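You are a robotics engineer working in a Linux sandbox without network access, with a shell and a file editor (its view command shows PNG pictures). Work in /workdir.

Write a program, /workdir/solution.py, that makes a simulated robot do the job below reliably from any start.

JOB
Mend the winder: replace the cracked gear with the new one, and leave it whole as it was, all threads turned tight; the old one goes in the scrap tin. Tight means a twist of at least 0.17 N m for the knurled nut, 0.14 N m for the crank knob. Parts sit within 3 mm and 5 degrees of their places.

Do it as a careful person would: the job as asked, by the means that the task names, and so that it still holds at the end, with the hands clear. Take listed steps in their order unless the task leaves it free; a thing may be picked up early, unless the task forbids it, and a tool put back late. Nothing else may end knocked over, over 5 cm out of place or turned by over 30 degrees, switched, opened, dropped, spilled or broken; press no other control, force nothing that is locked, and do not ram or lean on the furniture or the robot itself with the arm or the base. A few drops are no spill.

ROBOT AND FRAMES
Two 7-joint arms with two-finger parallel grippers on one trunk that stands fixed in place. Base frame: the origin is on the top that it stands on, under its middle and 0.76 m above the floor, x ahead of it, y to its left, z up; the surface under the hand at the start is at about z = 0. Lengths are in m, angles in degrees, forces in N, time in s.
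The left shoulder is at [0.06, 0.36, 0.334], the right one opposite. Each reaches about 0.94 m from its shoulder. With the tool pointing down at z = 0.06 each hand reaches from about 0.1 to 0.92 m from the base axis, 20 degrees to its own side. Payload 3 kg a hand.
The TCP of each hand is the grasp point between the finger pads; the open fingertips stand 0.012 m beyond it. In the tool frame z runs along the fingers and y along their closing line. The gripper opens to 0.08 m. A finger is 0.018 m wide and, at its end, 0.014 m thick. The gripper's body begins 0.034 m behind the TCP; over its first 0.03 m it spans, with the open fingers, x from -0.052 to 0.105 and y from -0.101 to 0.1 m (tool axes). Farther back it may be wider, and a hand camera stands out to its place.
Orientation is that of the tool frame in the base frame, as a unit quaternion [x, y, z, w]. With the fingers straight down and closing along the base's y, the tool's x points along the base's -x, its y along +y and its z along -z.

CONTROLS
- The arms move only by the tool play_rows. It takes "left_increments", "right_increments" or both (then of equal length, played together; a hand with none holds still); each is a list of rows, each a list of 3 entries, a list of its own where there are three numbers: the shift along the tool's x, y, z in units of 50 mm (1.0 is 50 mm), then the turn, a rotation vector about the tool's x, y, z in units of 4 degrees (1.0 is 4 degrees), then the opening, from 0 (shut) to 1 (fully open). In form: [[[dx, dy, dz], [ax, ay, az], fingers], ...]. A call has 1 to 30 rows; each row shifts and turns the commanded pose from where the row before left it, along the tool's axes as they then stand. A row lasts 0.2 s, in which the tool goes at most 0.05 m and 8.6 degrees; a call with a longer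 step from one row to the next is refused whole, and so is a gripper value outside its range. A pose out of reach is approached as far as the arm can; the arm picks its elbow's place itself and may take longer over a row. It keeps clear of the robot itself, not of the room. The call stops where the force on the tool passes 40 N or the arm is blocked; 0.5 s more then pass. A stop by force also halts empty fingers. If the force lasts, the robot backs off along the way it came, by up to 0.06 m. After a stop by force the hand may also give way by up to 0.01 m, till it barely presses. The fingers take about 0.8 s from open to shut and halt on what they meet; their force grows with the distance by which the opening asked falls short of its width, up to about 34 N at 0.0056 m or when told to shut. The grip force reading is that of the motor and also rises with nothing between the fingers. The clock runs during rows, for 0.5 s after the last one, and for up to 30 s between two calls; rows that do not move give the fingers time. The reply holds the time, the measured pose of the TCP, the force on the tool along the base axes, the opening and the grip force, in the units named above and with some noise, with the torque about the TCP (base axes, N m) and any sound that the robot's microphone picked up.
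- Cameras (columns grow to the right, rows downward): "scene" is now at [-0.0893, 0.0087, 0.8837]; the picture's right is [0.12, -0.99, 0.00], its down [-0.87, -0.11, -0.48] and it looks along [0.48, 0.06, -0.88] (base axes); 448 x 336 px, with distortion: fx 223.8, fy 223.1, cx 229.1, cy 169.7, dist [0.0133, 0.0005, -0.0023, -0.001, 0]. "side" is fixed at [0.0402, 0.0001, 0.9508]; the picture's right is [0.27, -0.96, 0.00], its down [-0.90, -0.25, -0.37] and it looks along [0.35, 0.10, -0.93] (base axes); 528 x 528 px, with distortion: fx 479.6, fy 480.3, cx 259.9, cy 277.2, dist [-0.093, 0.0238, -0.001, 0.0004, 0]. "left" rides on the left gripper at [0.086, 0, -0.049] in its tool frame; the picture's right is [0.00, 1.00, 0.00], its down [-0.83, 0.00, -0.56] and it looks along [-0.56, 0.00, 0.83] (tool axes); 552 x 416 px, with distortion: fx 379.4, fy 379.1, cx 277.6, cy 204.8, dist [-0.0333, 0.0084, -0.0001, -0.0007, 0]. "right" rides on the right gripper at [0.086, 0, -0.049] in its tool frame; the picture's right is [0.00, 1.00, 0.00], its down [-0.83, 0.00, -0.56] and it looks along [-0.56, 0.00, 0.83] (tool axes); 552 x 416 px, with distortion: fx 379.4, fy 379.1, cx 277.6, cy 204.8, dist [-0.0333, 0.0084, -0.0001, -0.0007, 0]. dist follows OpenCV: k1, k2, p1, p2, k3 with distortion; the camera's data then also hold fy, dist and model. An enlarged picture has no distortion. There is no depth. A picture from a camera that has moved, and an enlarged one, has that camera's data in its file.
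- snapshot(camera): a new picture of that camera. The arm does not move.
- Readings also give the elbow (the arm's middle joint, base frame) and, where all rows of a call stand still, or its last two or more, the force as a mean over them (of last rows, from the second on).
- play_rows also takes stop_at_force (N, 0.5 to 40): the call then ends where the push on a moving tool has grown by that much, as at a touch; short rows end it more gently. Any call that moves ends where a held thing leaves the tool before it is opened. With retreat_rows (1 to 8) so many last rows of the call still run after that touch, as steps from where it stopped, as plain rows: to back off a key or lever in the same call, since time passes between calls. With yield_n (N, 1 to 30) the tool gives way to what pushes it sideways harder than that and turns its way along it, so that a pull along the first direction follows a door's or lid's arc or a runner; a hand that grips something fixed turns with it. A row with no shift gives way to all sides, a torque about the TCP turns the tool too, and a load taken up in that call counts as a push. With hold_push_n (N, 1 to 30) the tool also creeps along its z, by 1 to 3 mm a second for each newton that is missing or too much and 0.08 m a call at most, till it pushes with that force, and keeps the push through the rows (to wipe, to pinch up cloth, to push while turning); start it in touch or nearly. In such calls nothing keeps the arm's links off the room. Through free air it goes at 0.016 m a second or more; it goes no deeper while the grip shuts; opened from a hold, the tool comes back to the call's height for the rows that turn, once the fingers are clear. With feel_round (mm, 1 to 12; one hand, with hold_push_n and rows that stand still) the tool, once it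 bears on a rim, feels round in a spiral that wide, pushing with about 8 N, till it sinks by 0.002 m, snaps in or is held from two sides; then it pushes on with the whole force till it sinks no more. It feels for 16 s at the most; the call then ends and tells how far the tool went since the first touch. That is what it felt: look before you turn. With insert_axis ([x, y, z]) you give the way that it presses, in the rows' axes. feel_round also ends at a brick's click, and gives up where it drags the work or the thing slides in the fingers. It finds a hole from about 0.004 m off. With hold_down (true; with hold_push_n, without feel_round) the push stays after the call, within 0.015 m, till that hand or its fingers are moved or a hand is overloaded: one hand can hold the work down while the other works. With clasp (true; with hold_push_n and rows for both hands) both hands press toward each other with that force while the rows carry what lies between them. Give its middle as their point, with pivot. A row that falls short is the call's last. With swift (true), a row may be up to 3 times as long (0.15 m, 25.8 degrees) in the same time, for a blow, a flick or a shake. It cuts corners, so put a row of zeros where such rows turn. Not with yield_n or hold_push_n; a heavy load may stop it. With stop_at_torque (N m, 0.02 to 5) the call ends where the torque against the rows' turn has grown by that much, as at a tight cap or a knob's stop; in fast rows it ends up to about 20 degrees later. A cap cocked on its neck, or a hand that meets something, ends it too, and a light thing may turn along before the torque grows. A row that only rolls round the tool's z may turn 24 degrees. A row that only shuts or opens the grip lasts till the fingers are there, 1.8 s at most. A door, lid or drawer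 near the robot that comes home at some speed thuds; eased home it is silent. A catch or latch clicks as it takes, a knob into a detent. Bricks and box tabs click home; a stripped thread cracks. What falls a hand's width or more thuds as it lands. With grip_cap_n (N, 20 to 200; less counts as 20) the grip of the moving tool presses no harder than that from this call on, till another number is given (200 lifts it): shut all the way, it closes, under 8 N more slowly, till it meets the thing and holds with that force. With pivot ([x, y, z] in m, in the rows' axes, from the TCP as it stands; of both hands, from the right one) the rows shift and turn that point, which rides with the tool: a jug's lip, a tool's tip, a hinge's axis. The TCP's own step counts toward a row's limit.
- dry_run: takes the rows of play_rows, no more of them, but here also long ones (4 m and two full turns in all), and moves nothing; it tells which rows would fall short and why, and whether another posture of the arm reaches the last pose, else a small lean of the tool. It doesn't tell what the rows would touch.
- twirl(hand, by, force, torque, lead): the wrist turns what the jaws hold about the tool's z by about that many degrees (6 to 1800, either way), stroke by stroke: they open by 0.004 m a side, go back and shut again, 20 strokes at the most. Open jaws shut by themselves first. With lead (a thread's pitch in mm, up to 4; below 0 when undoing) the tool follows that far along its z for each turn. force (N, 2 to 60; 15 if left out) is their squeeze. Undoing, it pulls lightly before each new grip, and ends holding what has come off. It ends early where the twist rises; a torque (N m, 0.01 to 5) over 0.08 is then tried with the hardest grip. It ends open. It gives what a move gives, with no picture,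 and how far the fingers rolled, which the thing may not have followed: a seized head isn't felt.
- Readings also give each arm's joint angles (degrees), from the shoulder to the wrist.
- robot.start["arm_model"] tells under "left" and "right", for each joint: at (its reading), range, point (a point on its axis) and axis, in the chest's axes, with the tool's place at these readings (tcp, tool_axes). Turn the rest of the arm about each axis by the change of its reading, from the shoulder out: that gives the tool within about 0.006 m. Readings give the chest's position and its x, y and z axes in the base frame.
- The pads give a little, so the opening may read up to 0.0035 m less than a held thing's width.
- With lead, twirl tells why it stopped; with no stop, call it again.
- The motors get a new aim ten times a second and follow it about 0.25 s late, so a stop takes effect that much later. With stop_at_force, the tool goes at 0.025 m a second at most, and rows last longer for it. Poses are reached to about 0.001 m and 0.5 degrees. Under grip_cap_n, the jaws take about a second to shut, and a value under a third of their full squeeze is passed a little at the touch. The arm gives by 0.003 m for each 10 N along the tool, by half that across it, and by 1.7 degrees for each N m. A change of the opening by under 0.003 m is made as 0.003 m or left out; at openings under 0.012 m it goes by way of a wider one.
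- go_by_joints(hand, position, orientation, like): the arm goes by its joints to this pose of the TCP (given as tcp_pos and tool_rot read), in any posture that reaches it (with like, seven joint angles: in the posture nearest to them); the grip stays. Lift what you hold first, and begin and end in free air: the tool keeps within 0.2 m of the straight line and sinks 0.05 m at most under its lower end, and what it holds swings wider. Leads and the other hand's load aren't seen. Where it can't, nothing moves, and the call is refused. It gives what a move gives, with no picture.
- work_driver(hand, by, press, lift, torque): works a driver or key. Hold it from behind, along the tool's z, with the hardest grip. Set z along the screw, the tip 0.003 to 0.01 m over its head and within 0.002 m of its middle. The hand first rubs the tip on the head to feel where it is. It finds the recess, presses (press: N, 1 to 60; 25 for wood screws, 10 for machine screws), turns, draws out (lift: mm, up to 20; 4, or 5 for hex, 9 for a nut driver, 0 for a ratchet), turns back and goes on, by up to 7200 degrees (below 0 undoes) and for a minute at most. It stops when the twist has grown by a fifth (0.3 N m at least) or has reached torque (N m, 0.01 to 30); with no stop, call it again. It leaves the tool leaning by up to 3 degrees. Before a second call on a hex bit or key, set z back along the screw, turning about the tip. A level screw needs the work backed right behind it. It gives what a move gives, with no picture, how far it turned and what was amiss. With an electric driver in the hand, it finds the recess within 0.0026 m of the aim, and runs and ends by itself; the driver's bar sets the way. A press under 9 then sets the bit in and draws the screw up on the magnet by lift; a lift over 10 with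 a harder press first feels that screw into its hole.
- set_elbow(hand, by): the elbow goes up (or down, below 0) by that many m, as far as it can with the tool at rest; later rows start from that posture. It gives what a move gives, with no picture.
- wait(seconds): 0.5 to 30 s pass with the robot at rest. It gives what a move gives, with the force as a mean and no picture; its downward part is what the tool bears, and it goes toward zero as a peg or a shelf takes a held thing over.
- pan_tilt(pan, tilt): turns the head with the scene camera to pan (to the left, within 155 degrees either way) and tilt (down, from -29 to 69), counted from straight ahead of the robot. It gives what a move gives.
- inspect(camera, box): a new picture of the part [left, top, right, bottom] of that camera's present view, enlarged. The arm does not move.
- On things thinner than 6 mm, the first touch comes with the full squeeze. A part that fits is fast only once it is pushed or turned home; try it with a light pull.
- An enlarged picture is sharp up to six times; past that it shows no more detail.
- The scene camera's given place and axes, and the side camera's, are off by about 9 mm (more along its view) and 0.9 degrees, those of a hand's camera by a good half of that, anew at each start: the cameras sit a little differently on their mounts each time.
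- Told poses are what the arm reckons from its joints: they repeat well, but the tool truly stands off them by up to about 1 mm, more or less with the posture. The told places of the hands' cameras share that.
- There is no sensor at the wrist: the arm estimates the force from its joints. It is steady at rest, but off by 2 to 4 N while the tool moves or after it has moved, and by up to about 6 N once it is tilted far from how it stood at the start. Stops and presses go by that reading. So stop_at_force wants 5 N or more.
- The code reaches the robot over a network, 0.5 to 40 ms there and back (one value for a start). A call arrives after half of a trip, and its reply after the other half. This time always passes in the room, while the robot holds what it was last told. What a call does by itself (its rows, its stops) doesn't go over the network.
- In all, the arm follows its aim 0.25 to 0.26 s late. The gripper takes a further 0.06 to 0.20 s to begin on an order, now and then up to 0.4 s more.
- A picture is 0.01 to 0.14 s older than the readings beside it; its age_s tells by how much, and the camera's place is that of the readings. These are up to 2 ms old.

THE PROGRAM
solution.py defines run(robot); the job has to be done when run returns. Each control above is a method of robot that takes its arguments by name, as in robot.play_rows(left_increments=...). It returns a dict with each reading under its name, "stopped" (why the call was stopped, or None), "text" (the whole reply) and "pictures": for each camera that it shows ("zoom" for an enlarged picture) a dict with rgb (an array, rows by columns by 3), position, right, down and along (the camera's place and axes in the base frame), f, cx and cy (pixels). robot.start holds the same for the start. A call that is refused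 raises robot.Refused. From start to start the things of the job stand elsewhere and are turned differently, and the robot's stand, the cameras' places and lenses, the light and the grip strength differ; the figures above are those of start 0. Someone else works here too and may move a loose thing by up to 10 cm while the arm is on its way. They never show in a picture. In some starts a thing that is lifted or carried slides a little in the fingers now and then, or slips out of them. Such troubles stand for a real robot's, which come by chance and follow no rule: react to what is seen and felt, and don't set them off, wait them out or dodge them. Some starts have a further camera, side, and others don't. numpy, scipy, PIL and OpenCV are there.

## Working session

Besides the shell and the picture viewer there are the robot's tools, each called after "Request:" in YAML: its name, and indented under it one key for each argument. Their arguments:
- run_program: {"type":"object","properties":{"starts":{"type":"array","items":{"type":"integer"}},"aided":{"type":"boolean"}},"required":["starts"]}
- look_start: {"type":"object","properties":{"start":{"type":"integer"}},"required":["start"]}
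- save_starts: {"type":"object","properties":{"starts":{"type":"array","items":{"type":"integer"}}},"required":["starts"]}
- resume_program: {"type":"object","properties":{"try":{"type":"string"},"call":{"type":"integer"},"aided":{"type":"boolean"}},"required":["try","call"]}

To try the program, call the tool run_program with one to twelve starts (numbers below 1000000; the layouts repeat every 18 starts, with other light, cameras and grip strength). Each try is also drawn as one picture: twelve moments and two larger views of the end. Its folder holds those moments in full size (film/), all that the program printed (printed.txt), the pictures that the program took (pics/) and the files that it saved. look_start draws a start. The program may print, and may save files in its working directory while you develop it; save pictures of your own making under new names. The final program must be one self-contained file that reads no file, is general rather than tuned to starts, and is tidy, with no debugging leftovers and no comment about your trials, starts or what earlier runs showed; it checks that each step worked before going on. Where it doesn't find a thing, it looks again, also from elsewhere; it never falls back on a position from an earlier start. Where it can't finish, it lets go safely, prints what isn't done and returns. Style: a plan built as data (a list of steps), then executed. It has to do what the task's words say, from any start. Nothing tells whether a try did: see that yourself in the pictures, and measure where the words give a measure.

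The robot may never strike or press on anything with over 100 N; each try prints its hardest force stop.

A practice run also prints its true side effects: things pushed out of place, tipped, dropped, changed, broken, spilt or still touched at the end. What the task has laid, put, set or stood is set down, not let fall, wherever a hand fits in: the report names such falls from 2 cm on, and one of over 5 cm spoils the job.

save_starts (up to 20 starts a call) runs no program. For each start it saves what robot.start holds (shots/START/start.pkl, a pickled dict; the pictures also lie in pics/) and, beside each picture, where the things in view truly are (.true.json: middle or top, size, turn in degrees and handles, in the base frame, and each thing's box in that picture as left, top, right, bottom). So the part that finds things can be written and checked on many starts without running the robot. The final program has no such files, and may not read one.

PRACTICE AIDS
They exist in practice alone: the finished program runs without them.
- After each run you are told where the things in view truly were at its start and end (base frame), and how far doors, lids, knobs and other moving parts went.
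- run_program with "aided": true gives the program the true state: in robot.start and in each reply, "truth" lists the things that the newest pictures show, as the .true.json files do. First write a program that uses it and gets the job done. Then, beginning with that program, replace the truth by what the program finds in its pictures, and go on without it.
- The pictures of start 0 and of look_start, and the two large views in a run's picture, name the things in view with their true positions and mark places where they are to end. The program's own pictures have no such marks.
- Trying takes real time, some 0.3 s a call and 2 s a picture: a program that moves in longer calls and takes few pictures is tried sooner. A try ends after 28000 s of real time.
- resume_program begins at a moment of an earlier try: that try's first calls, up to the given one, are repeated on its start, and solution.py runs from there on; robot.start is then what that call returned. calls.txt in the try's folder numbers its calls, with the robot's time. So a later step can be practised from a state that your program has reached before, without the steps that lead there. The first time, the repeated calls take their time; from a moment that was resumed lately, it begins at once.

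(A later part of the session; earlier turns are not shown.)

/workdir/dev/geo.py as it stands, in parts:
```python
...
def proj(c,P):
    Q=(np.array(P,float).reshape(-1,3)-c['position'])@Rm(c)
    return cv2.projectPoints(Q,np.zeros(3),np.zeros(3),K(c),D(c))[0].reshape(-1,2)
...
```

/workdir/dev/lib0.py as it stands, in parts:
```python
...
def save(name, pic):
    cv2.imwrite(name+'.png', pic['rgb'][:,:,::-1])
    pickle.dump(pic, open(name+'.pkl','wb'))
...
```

View /workdir/v/a.png

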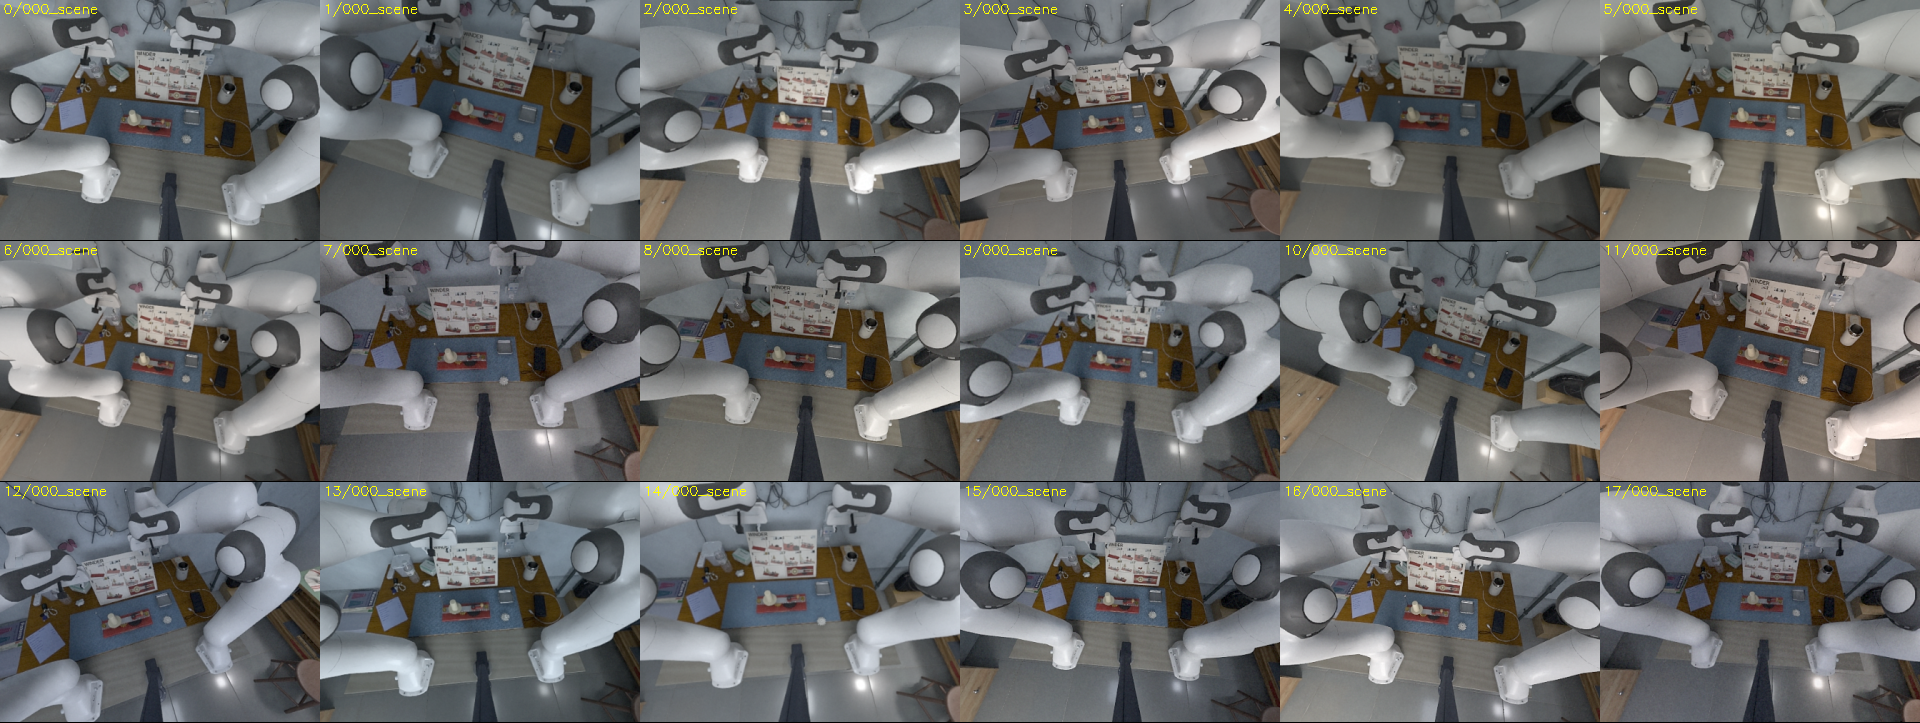

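```bash
mkdir -p /workdir/src; cd /workdir; cat > src/10_geometry.py <<'E'
"""Mend the wool winder: take it apart, change the cracked gear and build it up again.

The right hand does the work. Every part is found by fitting the edges of its shape to pictures
from the hand's camera, whose mount is first calibrated on the winder itself. Shapes are given in
millimetres; all else is in metres, degrees and newtons.
"""
from dataclasses import dataclass, field

import cv2
import numpy as np
from scipy.optimize import least_squares
from scipy.spatial.transform import Rotation

MM = 0.001
UP = np.array([0.0, 0.0, 1.0])


class Trouble(Exception):
    """A step did not go as it should."""


# ---------------------------------------------------------------- frames

def frame(x=0.0, y=0.0, z=0.0, yaw=0.0):
    pose = np.eye(4)
    pose[:3, :3] = Rotation.from_euler("z", yaw, degrees=True).as_matrix()
    pose[:3, 3] = x, y, z
    return pose


def tool_frame(position, yaw, tilt=0.0):
    """The tool pointing down, turned by yaw about the vertical and leaning about its closing line."""
    pose = frame(*position, yaw)
    pose[:3, :3] = pose[:3, :3] @ Rotation.from_euler("y", 180 + tilt, degrees=True).as_matrix()
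    return pose


def moved(pose, points):
    return np.asarray(points) @ pose[:3, :3].T + pose[:3, 3]


def nudged(pose, change, about=(0.0, 0.0, 0.0)):
    """The pose shifted by change[:3] and turned by change[3:] (degrees) about a point, in its own axes."""
    step = np.eye(4)
    step[:3, :3] = Rotation.from_rotvec(change[3:], degrees=True).as_matrix()
    step[:3, 3] = about - step[:3, :3] @ about + change[:3]
    return pose @ step


def inverse(pose):
    return np.linalg.inv(pose)


def place_of(pose):
    return pose[:3, 3].copy()


def yaw_of(pose):
    return np.degrees(np.arctan2(pose[1, 0], pose[0, 0]))


def lean_of(pose):
    return np.degrees(np.arccos(np.clip(pose[2, 2], -1, 1)))


def wrapped(angle, period=360.0):
    return (angle + period / 2) % period - period / 2


def apart(one, other):
    """The level distance between two poses."""
    return np.linalg.norm(one[:2, 3] - other[:2, 3])


# ---------------------------------------------------------------- shapes

def polar(radii, angles):
    return np.stack([radii * np.cos(np.radians(angles)), radii * np.sin(np.radians(angles))], -1)


CIRCLE = polar(1.0, np.arange(0, 360, 5))


def oblong(length, width, corner=0.0):
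    middles = np.array([[1, 1], [-1, 1], [-1, -1], [1, -1]]) * [length / 2 - corner, width / 2 - corner]
    arc = np.linspace(0, 90, 5 if corner else 1)
    return np.vstack([middle + polar(corner, arc + 90 * k) for k, middle in enumerate(middles)])


def toothed(count, root, tip, root_width, tip_width):
    """A gear's outline, with a tooth along y."""
    at_root, at_tip = np.degrees([root_width / root, tip_width / tip]) / 2
    angles = 90 + np.arange(count)[:, None] * 360 / count + [-at_root, -at_tip, at_tip, at_root]
    return polar(np.tile([root, tip, tip, root], count), angles.ravel())


def along_outline(outline, count):
    """Evenly spaced points on a closed outline, and its direction at each."""
    sides = np.roll(outline, -1, 0) - outline
    lengths = np.linalg.norm(sides, axis=1)
    ends = np.cumsum(lengths)
    marks = (np.arange(count) + 0.5) / count * ends[-1]
    side = np.searchsorted(ends, marks)
    ways = sides[side] / lengths[side, None]
    return outline[side] + ways * (marks - ends[side] + lengths[side])[:, None], ways


class Solid:
    """An upright body: an outline round an axis, scaled from one (height, scale) level to the next.

    rims are the levels that show as edges, flanks tells whether its silhouette does, and a hole
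    has edges but no substance.
    """

    def __init__(self, outline, levels, at=(0, 0), rims=(-1,), flanks=True, hole=False):
        self.outline, self.at = np.asarray(outline) * MM, np.array(at) * MM
        self.heights, self.scales = np.array(levels, float).T * [[MM], [1]]
        self.flanks, self.hole = flanks and not hole, hole
        dense = along_outline(self.outline, 1500)[0]
        self.reach = np.interp(np.radians(np.arange(-180, 180.1, 0.25)), np.arctan2(dense[:, 1], dense[:, 0]),
                               np.hypot(*dense.T), period=2 * np.pi)
        self.half = np.abs(self.outline).max(0) * self.scales.max()
        self.girth = np.linalg.norm(np.roll(self.outline, 1, 0) - self.outline, axis=1).sum()
        self.rims = [self.ring(self.heights[k], self.scales[k], 0.8 * MM) for k in rims]

    def ring(self, height, scale, spacing):
        count = int(np.clip(self.girth * scale / spacing, 16, 300))
        points, ways = along_outline(self.outline * scale, count)
        return np.c_[points + self.at, np.full(count, height)], np.c_[ways, np.zeros(count)]

    def holds(self, points, margin=0.0):
        """Which points lie in the body, grown by margin."""
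        flat, height = points[:, :2] - self.at, points[:, 2]
        near = np.flatnonzero((height > self.heights[0] - margin) & (height < self.heights[-1] + margin)
                              & (np.abs(flat) < self.half + margin).all(1) & (not self.hole))
        x, y = flat[near].T
        reach = self.reach[np.rint(np.degrees(np.arctan2(y, x)) * 4).astype(int) + 720]
        inside = np.zeros(len(points), bool)
        inside[near] = np.hypot(x, y) < reach * np.interp(height[near], self.heights, self.scales) + margin
        return inside

    def edges(self, eye):
        """Points and directions of the rims, and of the silhouette as seen from eye."""
        found = list(self.rims)
        rings = [np.c_[self.outline * scale + self.at, np.full(len(self.outline), height)]
                 for height, scale in zip(self.heights, self.scales)]
        for low, high in zip(rings, rings[1:]) if self.flanks else ():
            facing = (np.cross(np.roll(low, -1, 0) - low, high - low) * (eye - low)).sum(1) > 0
            for k in np.flatnonzero(facing != np.roll(facing, 1)):
                rise = high[k] - low[k]
                count = int(np.clip(np.linalg.norm(rise) / MM, 1, 40))
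                found.append((low[k] + rise * ((np.arange(count) + 0.5) / count)[:, None],
                              np.tile(rise / np.linalg.norm(rise), (count, 1))))
        return found

    def skin(self):
        """Points all over the body's sides and top."""
        heights = np.union1d(self.heights, np.arange(self.heights[0], self.heights[-1], 6 * MM))
        levels = [(height, np.interp(height, self.heights, self.scales)) for height in heights]
        levels += [(self.heights[-1], self.scales[-1] * share) for share in (0.3, 0.65)]
        return np.vstack([self.ring(height, scale, 5 * MM)[0] for height, scale in levels])


def turned(*levels, **options):
    return Solid(CIRCLE, levels, **options)


def slab(outline, low, high, **options):
    return Solid(outline, [(low, 1), (high, 1)], **options)


def bore(radius, height, at=(0, 0)):
    return turned((height - 1, radius), (height, radius), at=at, hole=True)


def within(scene, points, margin=0.0):
    """Which points lie in any body of a scene, a list of (shape, pose)."""
    inside = np.zeros(len(points), bool)
    for shape, pose in scene:
        local = moved(inverse(pose), points)
        for solid in shape:
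            inside |= solid.holds(local, margin)
    return inside
E
cat > src/30_vision.py <<'E'


# ---------------------------------------------------------------- pictures

class View:
    """A picture with the pose of its camera; mount corrects the told pose of a hand's camera."""

    def __init__(self, picture, tool=None, mount=np.zeros(6), clutter=()):
        self.rgb = np.asarray(picture["rgb"], np.float32)
        self.focal = np.array([picture["f"], picture.get("fy", picture["f"])])
        self.centre = np.array([picture["cx"], picture["cy"]])
        self.lens = np.array(picture.get("dist", np.zeros(5)))
        self.told = np.eye(4)
        self.told[:3, :3] = Rotation.from_matrix(
            np.array([picture["right"], picture["down"], picture["along"]]).T).as_matrix()
        self.told[:3, 3] = picture["position"]
        self.tool = self.told if tool is None else tool
        self.clutter = list(clutter)
        self.pose = self.mounted(mount)

    def mounted(self, mount):
        on_tool = inverse(self.tool) @ self.told
        return nudged(self.tool, mount, place_of(on_tool)) @ on_tool

    def pixels(self, points, camera=None):
        local = moved(inverse(self.pose if camera is None else camera), points)
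        flat = local[..., :2] / np.maximum(local[..., 2:], 0.01)
        if self.lens.any():
            square = np.minimum((flat ** 2).sum(-1, keepdims=True), 4)
            k1, k2, p1, p2 = self.lens[:4]
            flat = flat * (1 + k1 * square + k2 * square ** 2 + 2 * flat @ [[p2], [p1]]) + square * [p2, p1]
        return flat * self.focal + self.centre

    def shows(self, pixels, border=3):
        return ((pixels >= border) & (pixels < np.array(self.rgb.shape[1::-1]) - border - 1)).all(-1)

    def sharpness(self, point):
        """Pixels to a metre at that point."""
        return self.focal[0] / max(moved(inverse(self.pose), point)[2], 0.02)

    def hidden(self, points, scene):
        ways = place_of(self.pose) - points
        ways /= np.linalg.norm(ways, axis=1, keepdims=True)
        steps = np.r_[0.7, 1.5:12:1.5, 12:190:2.5] * MM
        path = points[:, None] + ways[:, None] * steps[:, None]
        inside = within([*scene, *self.clutter], path.reshape(-1, 3), -0.1 * MM)
        return inside.reshape(len(points), len(steps)).any(1)

    def edges(self, shape, pose, most=700):
        """The edge points of a shape that this picture should show, and their directions."""
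        eye = moved(inverse(pose), place_of(self.pose))
        points, ways = (np.vstack(each) for each in zip(*[e for solid in shape for e in solid.edges(eye)]))
        keep = np.flatnonzero(self.shows(self.pixels(moved(pose, points))))
        keep = keep[np.linspace(0, len(keep) - 1, min(len(keep), most)).astype(int)]
        keep = keep[~self.hidden(moved(pose, points[keep]), [(shape, pose)])]
        return points[keep], ways[keep]

    def normals(self, pose, points, ways):
        pixels = self.pixels(moved(pose, points))
        along = self.pixels(moved(pose, points + ways * 0.1 * MM)) - pixels
        along /= np.linalg.norm(along, axis=1, keepdims=True) + 1e-9
        return pixels, along[:, ::-1] * [1, -1]

    def colours(self, pixels):
        grid = np.asarray(pixels, np.float32)
        return cv2.remap(self.rgb, grid.reshape(len(grid), -1, 2), None, cv2.INTER_LINEAR,
                         borderMode=cv2.BORDER_REPLICATE).reshape(grid.shape[:-1] + (3,))

    def nearest_edges(self, pixels, normals, span):
        """For each point, how far along its normal the best edge lies (pixels), and its contrast."""
        offsets = np.arange(-np.ceil(span) - 2, np.ceil(span) + 2.1, 0.5)
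        line = pixels[:, None] + offsets[:, None] * normals[:, None]
        beside = normals[:, None, ::-1] * [1, -1]
        profile = np.mean([self.colours(line + k * beside) for k in (-2, -1, 0, 1, 2)], 0)
        profile = (profile[:, :-2] + 2 * profile[:, 1:-1] + profile[:, 2:]) / 4
        slope, offsets = np.linalg.norm(profile[:, 2:] - profile[:, :-2], axis=2), offsets[2:-2]
        before, here, after = slope[:, :-2], slope[:, 1:-1], slope[:, 2:]
        merit = np.sqrt(here) * ((here >= before) & (here > after)) * np.exp(-(offsets[1:-1] / span) ** 2)
        best = np.arange(len(pixels)), merit.argmax(1)
        bend = np.minimum(before[best] - 2 * here[best] + after[best], -1e-6)
        fine = np.clip((before[best] - after[best]) / (2 * bend), -0.5, 0.5)
        return offsets[1:-1][best[1]] + 0.5 * fine, here[best] * (merit[best] > 0)

    def edge_maps(self, spread):
        """How much of an edge there is near each pixel, for eight directions of its normal."""
        smooth = cv2.GaussianBlur(self.rgb, (0, 0), 1.0)
        across, down = (cv2.Sobel(smooth, cv2.CV_32F, *order, scale=1 / 8) for order in ((1, 0), (0, 1)))
        slopes = [np.linalg.norm(across * x + down * y, axis=2)
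                  for x, y in polar(1.0, np.arange(8) * 22.5).astype(np.float32)]
        maps = [np.maximum(slopes[k] - slopes[k - 4], 0) for k in range(8)]
        return np.stack([cv2.GaussianBlur(each / (each + 4), (0, 0), spread) for each in maps])


RESTING = np.array([0.02, 0.02, 0.0003, 0.05, 0.05, 20])
EDGE_CONTRAST = 2.5


def capture(view, shape, pose, reach, turns=(0,)):
    """The level shift within reach, and the turn, that lay a shape best on the picture's edges."""
    step = reach / 10
    maps = view.edge_maps(max(0.6 * step * view.sharpness(place_of(pose)), 1.0))
    shifts = np.stack(np.meshgrid(*[np.arange(-10, 11) * step] * 2, [0]), -1).reshape(-1, 3)
    best_merit, best = -np.inf, pose
    for turn in turns:
        trial = pose @ frame(yaw=turn)
        points, ways = view.edges(shape, trial, 400)
        if len(points) < 15:
            continue
        normals = view.normals(trial, points, ways)[1]
        layer = np.rint(np.degrees(np.arctan2(normals[:, 1], normals[:, 0])) / 22.5).astype(int) % 8
        pixels = view.pixels(moved(trial, points) + shifts[:, None])
        shown = view.shows(pixels, 0)
        column, row = np.moveaxis(np.rint(pixels).astype(int) * shown[..., None], -1, 0)
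        merits = np.where(shown, maps[layer, row, column], 0).mean(1)
        if merits.max() > best_merit:
            best_merit, best = merits.max(), frame(*shifts[merits.argmax()]) @ trial
    return best


def pair_up(view, shape, pose, span):
    """Model edge points with the picture's edges within span (m) of them."""
    points, ways = view.edges(shape, pose)
    if len(points) < 15:
        return None
    pixels, normals = view.normals(pose, points, ways)
    scale = view.sharpness(moved(pose, points.mean(0)))
    offsets, contrast = view.nearest_edges(pixels, normals, max(span * scale, 1.5))
    tolerance = max(0.3 * span * scale, 0.5)
    weights = contrast ** 2 / (contrast ** 2 + (2 * EDGE_CONTRAST) ** 2)
    support = np.mean((contrast > EDGE_CONTRAST) & (np.abs(offsets) < max(0.3 * MM * scale, 0.8)))
    return points, normals, (pixels * normals).sum(1) + offsets, weights, tolerance, support


def misfit(view, pairs, pose, camera=None):
    points, normals, goals, weights, tolerance, _ = pairs
    errors = ((view.pixels(moved(pose, points), camera) * normals).sum(1) - goals) / tolerance
    return np.sign(errors) * np.sqrt(weights * np.log1p(errors ** 2) / 2)


def refine(views, shape, pose, freedom=RESTING, spans=(1.5, 1.0, 0.6, 0.4)):
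    """Fit a shape's pose to the edges in some views; freedom is how far it may give in its six ways.

    Returns the pose, and the share of the shape's edges that the pictures bear out.
    """
    change = np.zeros(6)
    for span in spans:
        paired = [(view, pair_up(view, shape, nudged(pose, change * freedom), span * MM)) for view in views]
        paired = [(view, pairs) for view, pairs in paired if pairs]
        if not paired:
            return pose, 0.0

        def errors(trial):
            return np.concatenate([trial] + [misfit(*each, nudged(pose, trial * freedom)) for each in paired])

        change = least_squares(errors, change, x_scale="jac", max_nfev=15).x
    pose = nudged(pose, change * freedom)
    paired = [pairs for pairs in (pair_up(view, shape, pose, 0.4 * MM) for view in views) if pairs]
    return pose, np.mean([pairs[-1] for pairs in paired] or [0.0])


MOUNT_FREEDOM = np.array([0.005, 0.005, 0.005, 0.6, 0.6, 0.6])
WINDER_FREEDOM = np.array([0.02, 0.02, 0.002, 0.1, 0.1, 5])


def calibrate(views, shape, pose):
    """The correction of the camera's mount, with the pose of one shape that all views show."""
    guesses = [refine([view], shape, capture(view, shape, pose, 0.012, (-1.5, 0, 1.5)),
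                      np.array([0.02, 0.02, 0.01, 0.5, 0.5, 5]))[0] for view in views]
    freedom, change = np.r_[WINDER_FREEDOM, MOUNT_FREEDOM], np.zeros(12)
    for span, give in ((0.8, 12), (1.2, 1), (0.8, 1), (0.5, 1), (0.4, 1)):
        paired = [(view, pair_up(view, shape, guess, span * MM)) for view, guess in zip(views, guesses)]
        paired = [(view, pairs) for view, pairs in paired if pairs]

        def errors(trial):
            shift, mount = np.split(trial * freedom, 2)
            return np.concatenate([trial] + [
                misfit(view, (*pairs[:4], pairs[4] * give, 0), nudged(pose, shift), view.mounted(mount))
                for view, pairs in paired])

        change = least_squares(errors, change, x_scale="jac", max_nfev=25).x
        shift, mount = np.split(change * freedom, 2)
        guesses = [nudged(pose, shift)] * len(views)
        for view in views:
            view.pose = view.mounted(mount)
    return mount, guesses[0], np.median([pairs[-1] for _, pairs in paired] or [0.0])
E
cat > src/20_shapes.py <<'E'


# ---------------------------------------------------------------- the winder's parts

STUD_V, CRANK_V, IDLER_V, CONE_V = 132, -50, 21.4, 64.3


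def stud(v, low, high):
    return turned((low, 3), (high - 1.3, 3), (high, 1.8), at=(0, v))


BASE = [slab(oblong(110, 308, 4), 0, 16, rims=(0, -1)),
        turned((16, 9), (38, 9), at=(0, -STUD_V)), turned((16, 9), (38, 9), at=(0, STUD_V)),
        stud(-STUD_V, 38, 59), stud(STUD_V, 38, 59), stud(CRANK_V, 61, 71), stud(IDLER_V, 16, 35)]
PLATE = [slab(oblong(36, 296), 0, 10, rims=(0, -1)), bore(11, 10, (0, CRANK_V)), bore(11, 10, (0, CONE_V)),
         bore(3.75, 10, (0, -STUD_V)), bore(3.75, 10, (0, STUD_V))]
NUT = [turned((0, 12), (12, 12), rims=(0, -1)), bore(3.4, 12)]
KNOB = [turned((0, 12), (12, 12), (19, 10.5), rims=(0, -1))]
CRANK = [turned((0, 15.5), (14, 15.5), rims=(0, -1)), slab(oblong(16, 50, 2), 4, 14, at=(0, -38.5)),
         slab(oblong(15, 15), 13, 14, hole=True),
         turned((14, 5), (30, 10.5), (38, 11), (46, 9.5), (49, 7), at=(0, -55), rims=())]
CONE = [turned((0, 14), (12, 14), rims=()), turned((12, 40), (15, 40), rims=(0, -1), flanks=False),
        turned((15, 22), (93, 17), (95, 15), rims=())]
GEAR = [slab(toothed(14, 21, 27.5, 6, 2), 0, 10, rims=(0, -1), flanks=False), turned((10, 10), (20, 10)), bore(3.4, 20)]
LARGE_GEAR = [slab(toothed(26, 42, 48.5, 6, 2), 0, 10, flanks=False), turned((10, 10), (32, 10)),
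              slab(oblong(14, 14), 32, 45)]
SMALL_GEAR = [slab(toothed(10, 14, 20.5, 6, 2), 0, 10, flanks=False), turned((10, 10), (32, 10)),
              slab(oblong(14, 14), 32, 45), bore(3.4, 45)]
TIN = [slab(oblong(100, 100, 12), 0, 22)]
E
cat > dev/vis.py <<'E'
import sys,glob,pickle,time,os
exec(''.join(open(f).read() for f in sorted(glob.glob('/workdir/src/[123]*.py'))))
def load(f,mount=np.zeros(6)):
    f=f.replace('.png',''); p=pickle.load(open(f+'.pkl','rb')); p['rgb']=cv2.imread(f+'.png')[:,:,::-1]
    T=np.eye(4); T[:3,:3]=Rotation.from_quat(p['rot']).as_matrix(); T[:3,3]=p['tcp']
    v=View(p,T,mount); v.name=f; v.truth=p.get('truth'); v.opening=p['opening']; return v
def draw(v,items,k=2,gamma=0.7):
    im=cv2.resize((255*(v.rgb[:,:,::-1]/255)**gamma).astype(np.uint8),None,fx=k,fy=k,interpolation=cv2.INTER_CUBIC)
    for j,(shape,pose) in enumerate(items):
        pts,ways=v.edges(shape,pose,3000)
        for p in v.pixels(moved(pose,pts)):
            q=(p+0.5)*k-0.5; cv2.circle(im,(int(round(q[0]*8)),int(round(q[1]*8))),6,[(0,255,0),(0,255,255),(255,0,255),(255,255,0)][j%4],-1,cv2.LINE_AA,3)
    cv2.putText(im,getattr(v,'name','')[-28:],(3,16),0,0.6,(0,255,255),1)
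    return im
def sheet(ims,out,cols=2,w=None):
    if w: ims=[cv2.resize(i,(w,int(w*416/552)),interpolation=cv2.INTER_AREA) for i in ims]
    h,w=min(i.shape[0] for i in ims),min(i.shape[1] for i in ims); ims=[i[:h,:w] for i in ims]
    while len(ims)%cols: ims.append(np.zeros_like(ims[0]))
    cv2.imwrite(out,np.vstack([np.hstack(ims[r:r+cols]) for r in range(0,len(ims),cols)]))
def show(T): return 'xyz %s yaw %.2f lean %.2f'%(np.round(T[:3,3]*1000,2),yaw_of(T),lean_of(T))
np.set_printoptions(suppress=True,linewidth=160)
E
cat > dev/t1.py <<'E'
exec(open('/workdir/dev/vis.py').read())
import copy
def shifted(shape,dv,dz):
    out=[]
    for s in shape:
        s=copy.copy(s); s.at=s.at+[0,dv*MM]; s.heights=s.heights+dz*MM; s.rims=[(p+[0,dv*MM,dz*MM],w) for p,w in s.rims]; out.append(s)
    return out
for st in (0,8):
    vs=[load(f'runs/007_start{st}/cal{i}') for i in range(10)]
    c=[t['centre'] for t in vs[0].truth if t['name']=='bridge plate'][0]; print(c)
    W=frame(c[0],c[1],0.008)
    shape=shifted(PLATE[:1],0,38)+shifted(NUT,-132,48)+shifted(NUT,132,48)
    for v in vs: v.clutter=[(CONE,W@frame(0,.0643,.049)),(CRANK,W@frame(0,-.05,.048)),(KNOB,W@frame(0,-.05,.062))]
    t=time.time(); m,P,s=calibrate(vs,shape,W); print(time.time()-t,np.round(m*[1e3,1e3,1e3,1,1,1],2),show(P),s)
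    np.save(f'dev/mount{st}.npy',m)
    for v in vs: Q,s=refine([v],shape,P); print('  ',v.name[-4:],show(inverse(P)@Q),round(s,2))
    if st==0: sheet([draw(v,[(shape,P),(BASE[:3],P)]+v.clutter) for v in (vs[1],vs[2],vs[6],vs[9])],'v/a.png',2,960)
E
python3 dev/t1.py
```

```text
[0.355, 0.18, 0.051]
4.640470504760742 [-4.77 -1.07  2.44  0.22 -0.46 -0.07] xyz [354.78 179.07   8.46] yaw 0.01 lean 0.29 0.8982915898283381
   cal0 xyz [ 0.04 -0.26  0.21] yaw -0.01 lean 0.01 0.93
   cal1 xyz [-0.23 -0.01  0.02] yaw 0.00 lean 0.02 0.92
   cal2 xyz [ 0.15 -0.01 -0.18] yaw -0.01 lean 0.01 0.92
   cal3 xyz [0.01 0.06 0.48] yaw -0.01 lean 0.03 0.93
   cal4 xyz [0.14 0.04 0.14] yaw -0.03 lean 0.01 0.79
   cal5 xyz [0.   0.16 0.1 ] yaw -0.03 lean 0.00 0.95
   cal6 xyz [ 0.12  0.23 -0.  ] yaw 0.01 lean 0.01 0.77
   cal7 xyz [0.1  0.08 0.26] yaw 0.00 lean 0.01 0.88
   cal8 xyz [-0.28 -0.15  0.13] yaw 0.02 lean 0.00 0.91
   cal9 xyz [ 0.15 -0.03 -0.06] yaw -0.04 lean 0.01 0.94
[0.305, 0.13, 0.051]
4.841237545013428 [-6.57  1.42  0.15  0.17  0.97 -0.35] xyz [304.56 129.4    8.63] yaw 0.12 lean 0.13 0.8239377470355731
   cal0 xyz [0.   0.07 0.46] yaw -0.05 lean 0.01 0.84
   cal1 xyz [ 0.01 -0.08 -0.47] yaw -0.04 lean 0.02 0.86
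   cal2 xyz [ 0.15 -0.14 -0.05] yaw -0.04 lean 0.01 0.87
   cal3 xyz [-0.19  0.37  0.71] yaw 0.05 lean 0.03 0.96
   cal4 xyz [ 0.27 -0.25  0.07] yaw 0.03 lean 0.01 0.67
   cal5 xyz [0.08 0.08 0.27] yaw -0.01 lean 0.01 0.92
   cal6 xyz [-0.02 -0.16  0.04] yaw -0.04 lean 0.02 0.7
   cal7 xyz [ 0.09 -0.02  0.35] yaw 0.02 lean 0.01 0.83
   cal8 xyz [-0.23  0.07  0.34] yaw 0.03 lean 0.00 0.91
   cal9 xyz [ 0.2  -0.27  0.16] yaw -0.05 lean 0.01 0.86
```

View /workdir/v/a.png

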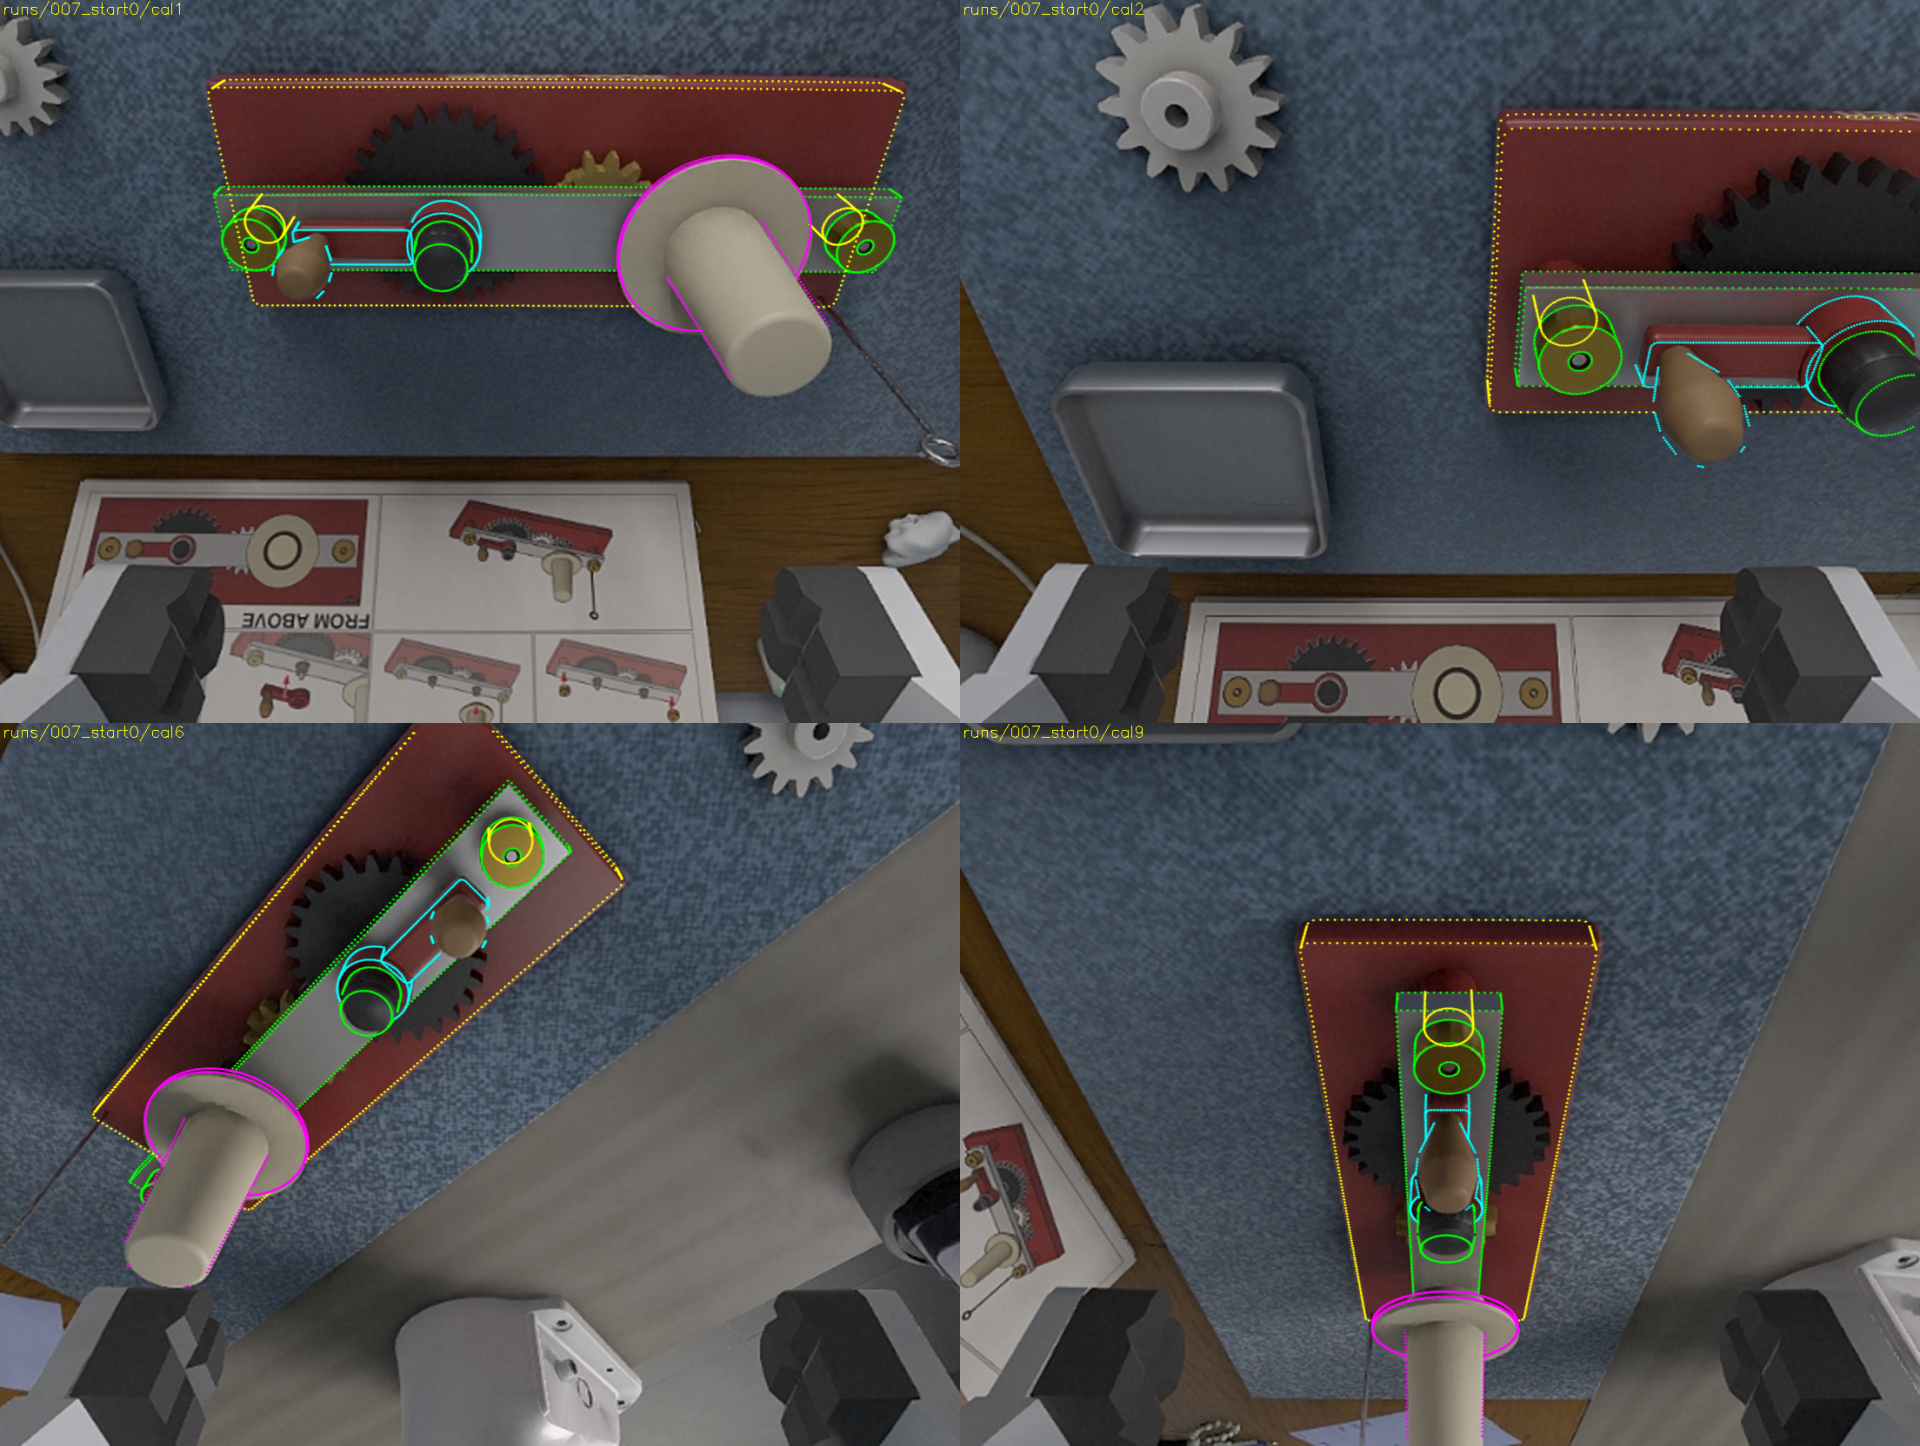

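```bash
cd /workdir; python3 - <<'E'
s=open('src/10_geometry.py').read()
i=s.index('# ---------------------------------------------------------------- shapes')
s=s[:i]+'''# ---------------------------------------------------------------- shapes

def polar(radii, angles):
    return np.stack([radii * np.cos(np.radians(angles)), radii * np.sin(np.radians(angles))], -1)


AROUND = polar(1.0, (np.arange(0, 360, 90)[:, None] + np.linspace(0.01, 89.99, 31)).ravel())


class Solid:
    """An upright body: an oblong core, or just an axis, padded by a radius that changes with height.

    levels are (height, radius) from the bottom up. rims are the levels that show as edges, flanks
    tells whether the silhouette does, and a hole has edges but no substance.
    """

    def __init__(self, *levels, core=(0, 0), at=(0, 0), rims=(), flanks=True, hole=False):
        self.heights, self.radii = np.array(levels, float).T * MM
        self.half, self.at = np.array(core) * MM / 2, np.array(at) * MM
        self.rims, self.flanks, self.hole = [k % len(levels) for k in rims], flanks and not hole, hole
        self.rings = [self.ring(height, radius, 0.8 * MM) for height, radius in zip(self.heights, self.radii)]

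    def outline(self, radius):
        return np.sign(AROUND) * self.half + AROUND * radius

    def beyond(self, flat):
        """How far level points lie outside the core."""
        over = np.abs(flat) - self.half
        return np.linalg.norm(np.maximum(over, 0), axis=1) + np.minimum(over.max(1), 0)

    def ring(self, height, radius, spacing):
        """Evenly spaced points round the body at one level, and the ring's direction at each."""
        outline = self.outline(radius)
        sides = np.roll(outline, -1, 0) - outline
        lengths = np.linalg.norm(sides, axis=1)
        ends = np.cumsum(lengths)
        count = int(np.clip(ends[-1] / spacing, 16, 300))
        marks = (np.arange(count) + 0.5) / count * ends[-1]
        side = np.searchsorted(ends, marks)
        ways = sides[side] / lengths[side, None]
        points = outline[side] + ways * (marks - ends[side] + lengths[side])[:, None] + self.at
        return np.c_[points, np.full(count, height)], np.c_[ways, np.zeros(count)]

    def holds(self, points, margin=0.0):
        """Which points lie in the body, grown by margin."""
        flat, height = points[:, :2] - self.at, points[:, 2]
        inside = (height > self.heights[0] - margin) & (height < self.heights[-1] + margin) & (not self.hole)
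        inside[inside] = self.beyond(flat[inside]) < np.interp(height[inside], self.heights, self.radii) + margin
        return inside

    def edges(self, eye):
        """Points and directions of the rims, and of the silhouette as seen from eye."""
        found = [self.rings[k] for k in self.rims]
        if not self.flanks:
            return found
        rises, flares = np.r_[0, np.diff(self.heights), 0], np.r_[1, np.diff(self.radii), -1]

        def facing(band, points, outward):
            sight = eye - points
            return (sight[:, :2] * outward).sum(1) * rises[band] > sight[:, 2] * flares[band]

        for k, (points, ways) in enumerate(self.rings):
            outward = ways[:, 1::-1] * [1, -1]
            turns = (facing(k, points, outward) != facing(k + 1, points, outward)) & (k not in self.rims)
            found.append((points[turns], ways[turns]))
        outlines = [np.c_[self.outline(radius) + self.at, np.full(len(AROUND), height)]
                    for height, radius in zip(self.heights, self.radii)]
        for band, (low, high) in enumerate(zip(outlines, outlines[1:]), 1):
            front = facing(band, low, AROUND)
            for k in np.flatnonzero(front != np.roll(front, 1)):
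                rise = high[k] - low[k]
                count = int(np.clip(np.linalg.norm(rise) / (0.8 * MM), 1, 50))
                found.append((low[k] + rise * ((np.arange(count) + 0.5) / count)[:, None],
                              np.tile(rise / np.linalg.norm(rise), (count, 1))))
        return found

    def skin(self):
        """Points all over the body's sides."""
        heights = np.union1d(self.heights, np.arange(self.heights[0], self.heights[-1], 6 * MM))
        return np.vstack([self.ring(height, np.interp(height, self.heights, self.radii), 5 * MM)[0]
                          for height in heights])


class Toothed(Solid):
    """A gear's disc, with a tooth along y; tooth gives (radius, width) from its root to its tip."""

    def __init__(self, count, thickness, *tooth, **options):
        radii, widths = np.array(tooth, float).T * MM
        spans = np.degrees(widths / radii) / 2
        self.angles = (90 + np.arange(count)[:, None] * 360 / count + np.r_[-spans, spans[::-1]]).ravel()
        self.reaches = np.tile(np.r_[radii, radii[::-1]], count)
        super().__init__((0, 0), (thickness, 0), flanks=False, **options)

    def outline(self, radius):
        return polar(self.reaches, self.angles)

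    def beyond(self, flat):
        angles = np.degrees(np.arctan2(flat[:, 1], flat[:, 0]))
        return np.hypot(*flat.T) - np.interp(angles, self.angles, self.reaches, period=360)


def block(low, high, core, **options):
    return Solid((low, 0), (high, 0), core=core, **options)


def bore(radius, height, at=(0, 0)):
    return Solid((height - 1, radius), (height, radius), at=at, rims=(-1,), hole=True)


def within(scene, points, margin=0.0):
    """Which points lie in any body of a scene, a list of (shape, pose)."""
    inside = np.zeros(len(points), bool)
    for shape, pose in scene:
        local = moved(inverse(pose), points)
        for solid in shape:
            inside |= solid.holds(local, margin)
    return inside
'''
open('src/10_geometry.py','w').write(s)
E
cat > src/20_shapes.py <<'E'


# ---------------------------------------------------------------- the winder's parts

STUD_V, CRANK_V, IDLER_V, CONE_V = 132, -50, 21.4, 64.3


def stud(v, low, high):
    return Solid((low, 3), (high - 1.3, 3), (high, 1.8), at=(0, v), rims=(-1,))
E
cat > dev/dims.py <<'E'
exec(open('/workdir/dev/vis.py').read())
M={0:np.load('/workdir/dev/mount0.npy'),8:np.load('/workdir/dev/mount8.npy')}
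def L(n):
    r,f=n.split('/'); st=8 if r.endswith('b') else 0
    return load(f'/workdir/runs/{int(r.rstrip("b")):03d}_start{st}/{f}',M[st])
def fingers(v):
    o=v.opening*1000/2+0.5
    return [([block(-40,12.5,(19,30),at=(0,s*(o+15))) for s in(-1,1)],v.tool)]
def costs(v,shape,pose,span):
    pts,ways=v.edges(shape,pose,1200); px,n=v.normals(pose,pts,ways); sc=v.sharpness(moved(pose,pts.mean(0)))
    off,c=v.nearest_edges(px,n,max(span*MM*sc,1.5)); return pts,px+n*off[:,None],n,c**2/(c**2+25),sc
def fitdims(make,d0,cases,spans=(1.5,1.5,1,1,.7,.5,.4),prior=2.0,freedom=np.array([.02,.02,.0002,.1,.1,20]),capt=0.004,turns=(0,)):
    names=list(d0); d0=np.array([d0[k] for k in names],float); d=d0.copy(); mk=lambda d: make(**dict(zip(names,d)))
    poses=[capture(c[0],mk(d),c[1],capt,turns) for c in cases]; fr=[c[2] if len(c)>2 else freedom for c in cases]; X=[np.zeros(6) for c in cases]
    for span in spans:
        rows=[];rhs=[];n=len(d); shape=mk(d); alts=[mk(d+np.eye(n)[k]*0.1) for k in range(n)]
        for j,c in enumerate(cases):
            v=c[0]; P=nudged(poses[j],X[j]*fr[j]); pts,goal,nr,w,sc=costs(v,shape,P,span)
            px=v.pixels(moved(P,pts)); e=((goal-px)*nr).sum(1)/sc/MM
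            J=np.zeros((len(pts),n+6*len(cases))); eye=moved(inverse(P),place_of(v.pose))
            from scipy.spatial import cKDTree
            for k,a in enumerate(alts):
                ap,aw=(np.vstack(x) for x in zip(*[e_ for s in a for e_ in s.edges(eye)]))
                i=cKDTree(ap).query(pts)[1]; dl=ap[i]-pts; dl-=aw[i]*(dl*aw[i]).sum(1)[:,None]
                J[:,k]=np.clip(((v.pixels(moved(P,pts+dl))-px)*nr).sum(1)/sc/MM/0.1,-3,3)
            for k in range(6):
                J[:,n+6*j+k]=((v.pixels(moved(nudged(poses[j],(X[j]+np.eye(6)[k]*1e-3)*fr[j]),pts))-px)*nr).sum(1)/sc/MM/1e-3
            tol=max(.3*span,.5/sc/MM); ww=np.sqrt(w/(1+(e/tol)**2))/tol/2
            rows.append(J*ww[:,None]); rhs.append(e*ww)
        N=n+6*len(cases); rows.append(np.diag(np.r_[np.full(n,1/prior),np.ones(N-n)])); rhs.append(np.r_[(d0-d)/prior,-np.concatenate(X)])
        s=np.linalg.lstsq(np.vstack(rows),np.concatenate(rhs),rcond=None)[0]; d+=s[:n]; X=[x+s[n+6*j:n+6*j+6] for j,x in enumerate(X)]
    print({k:round(float(x),2) for k,x in zip(names,d)}); shape=mk(d); out=[]
    for j,c in enumerate(cases):
        P=nudged(poses[j],X[j]*fr[j]); pr=pair_up(c[0],shape,P,.4*MM); print('   ',c[0].name[-22:],show(P),'sup %.2f'%pr[-1]); out.append(draw(c[0],[(shape,P)]))
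    return out
W=frame(.355,.1795,.0083); w=lambda u,v,z,yaw=0: W@frame(u*MM,v*MM,z*MM,yaw)
FREE=np.array([.02,.02,.02,3,3,20])
def hand(v,dz,yaw=0):
    v.clutter+=fingers(v); return (v,frame(*(v.tool[:3,3]-[0,0,dz*MM]),yaw),np.array([.002,.002,.001,1,1,10]))
E
cat > dev/t2.py <<'E'
exec(open('/workdir/dev/dims.py').read())
ims=[]
nut=lambda r,rt,h,b,r0:[Solid((0,r0),(1.2,r),(h-1.2,r),(h,rt),rims=(-1,)),bore(b,h)]
ims+=fitdims(nut,dict(r=12.3,rt=11.8,h=12,b=3.4,r0=11.8),[(L('7/nutR0'),w(0,-132,48)),(L('7b/nutR0'),frame(.305,.13-.132,.056)),(L('8/nutpark'),w(90,-190,0)),hand(L('8/nuthand'),14)])
knob=lambda r,r1,h1,rt,h:[Solid((0,r),(h1,r),(h1+.01,r1),(h,rt),rims=(-1,))]
ims+=fitdims(knob,dict(r=12.3,r1=12,h1=12,rt=10.5,h=19),[(L('7/knobpark'),w(135,-170,0)),(L('7b/knobpark'),frame(.305+.135,.13-.17,.008)),(L('7/crank0'),w(0,-50,62)),hand(L('7/knobhand'),14.5)])
gear=lambda t,r0,w0,r1,w1,r2,w2,rh,h,b:[Toothed(14,t,(r0,w0),(r1,w1),(r2,w2),rims=(0,-1)),Solid((t,rh),(h,rh),rims=(-1,)),bore(b,h)]
ims+=fitdims(gear,dict(t=10,r0=21,w0=6,r1=25,w1=4.5,r2=27.5,w2=2,rh=10,h=20,b=3.4),[(L('7/new0'),w(-60,-250,0)),(L('10/new1'),w(-60,-250,0)),(L('10/new2'),w(0,21.4,16)),hand(L('10/newhand'),25.5)])
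sheet(ims,'v/a.png',4,500)
E
time python3 dev/t2.py
```

```text
{'r': 12.52, 'rt': 11.85, 'h': 11.8, 'b': 3.35, 'r0': 12.14}
    /runs/007_start0/nutR0 xyz [355.42  47.54  56.31] yaw -10.68 lean 0.01 sup 1.00
    /runs/007_start8/nutR0 xyz [306.12  -1.91  56.06] yaw -11.17 lean 0.01 sup 0.98
    uns/008_start0/nutpark xyz [444.77 -10.44   8.21] yaw 6.66 lean 0.02 sup 0.99
    uns/008_start0/nuthand xyz [355.39  46.92 126.68] yaw -0.51 lean 0.22 sup 0.99
{'r': 12.15, 'r1': 12.42, 'h1': 11.81, 'rt': 10.31, 'h': 18.72}
    ns/007_start0/knobpark xyz [488.7    9.07   8.29] yaw -0.13 lean 0.01 sup 0.66
    ns/007_start8/knobpark xyz [439.36 -40.74   8.01] yaw 2.66 lean 0.01 sup 0.64
    runs/007_start0/crank0 xyz [353.22 128.78  70.3 ] yaw -6.52 lean 0.02 sup 0.65
    ns/007_start0/knobhand xyz [352.57 128.83 124.98] yaw -0.19 lean 0.62 sup 0.54
{'t': 9.99, 'r0': 20.59, 'w0': 6.12, 'r1': 24.69, 'w1': 4.45, 'r2': 27.79, 'w2': 1.88, 'rh': 9.86, 'h': 20.56, 'b': 3.43}
    r/runs/007_start0/new0 xyz [295.28 -70.62   8.3 ] yaw 0.04 lean 0.03 sup 0.96
    r/runs/010_start0/new1 xyz [294.56 -70.48   8.23] yaw 0.02 lean 0.09 sup 0.96
    r/runs/010_start0/new2 xyz [355.51 200.48  24.34] yaw 0.02 lean 0.04 sup 0.95
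    uns/010_start0/newhand xyz [294.51 -70.26  99.27] yaw 0.06 lean 0.41 sup 0.95
real	0m2.072s
user	0m3.142s
sys	0m0.135s
```

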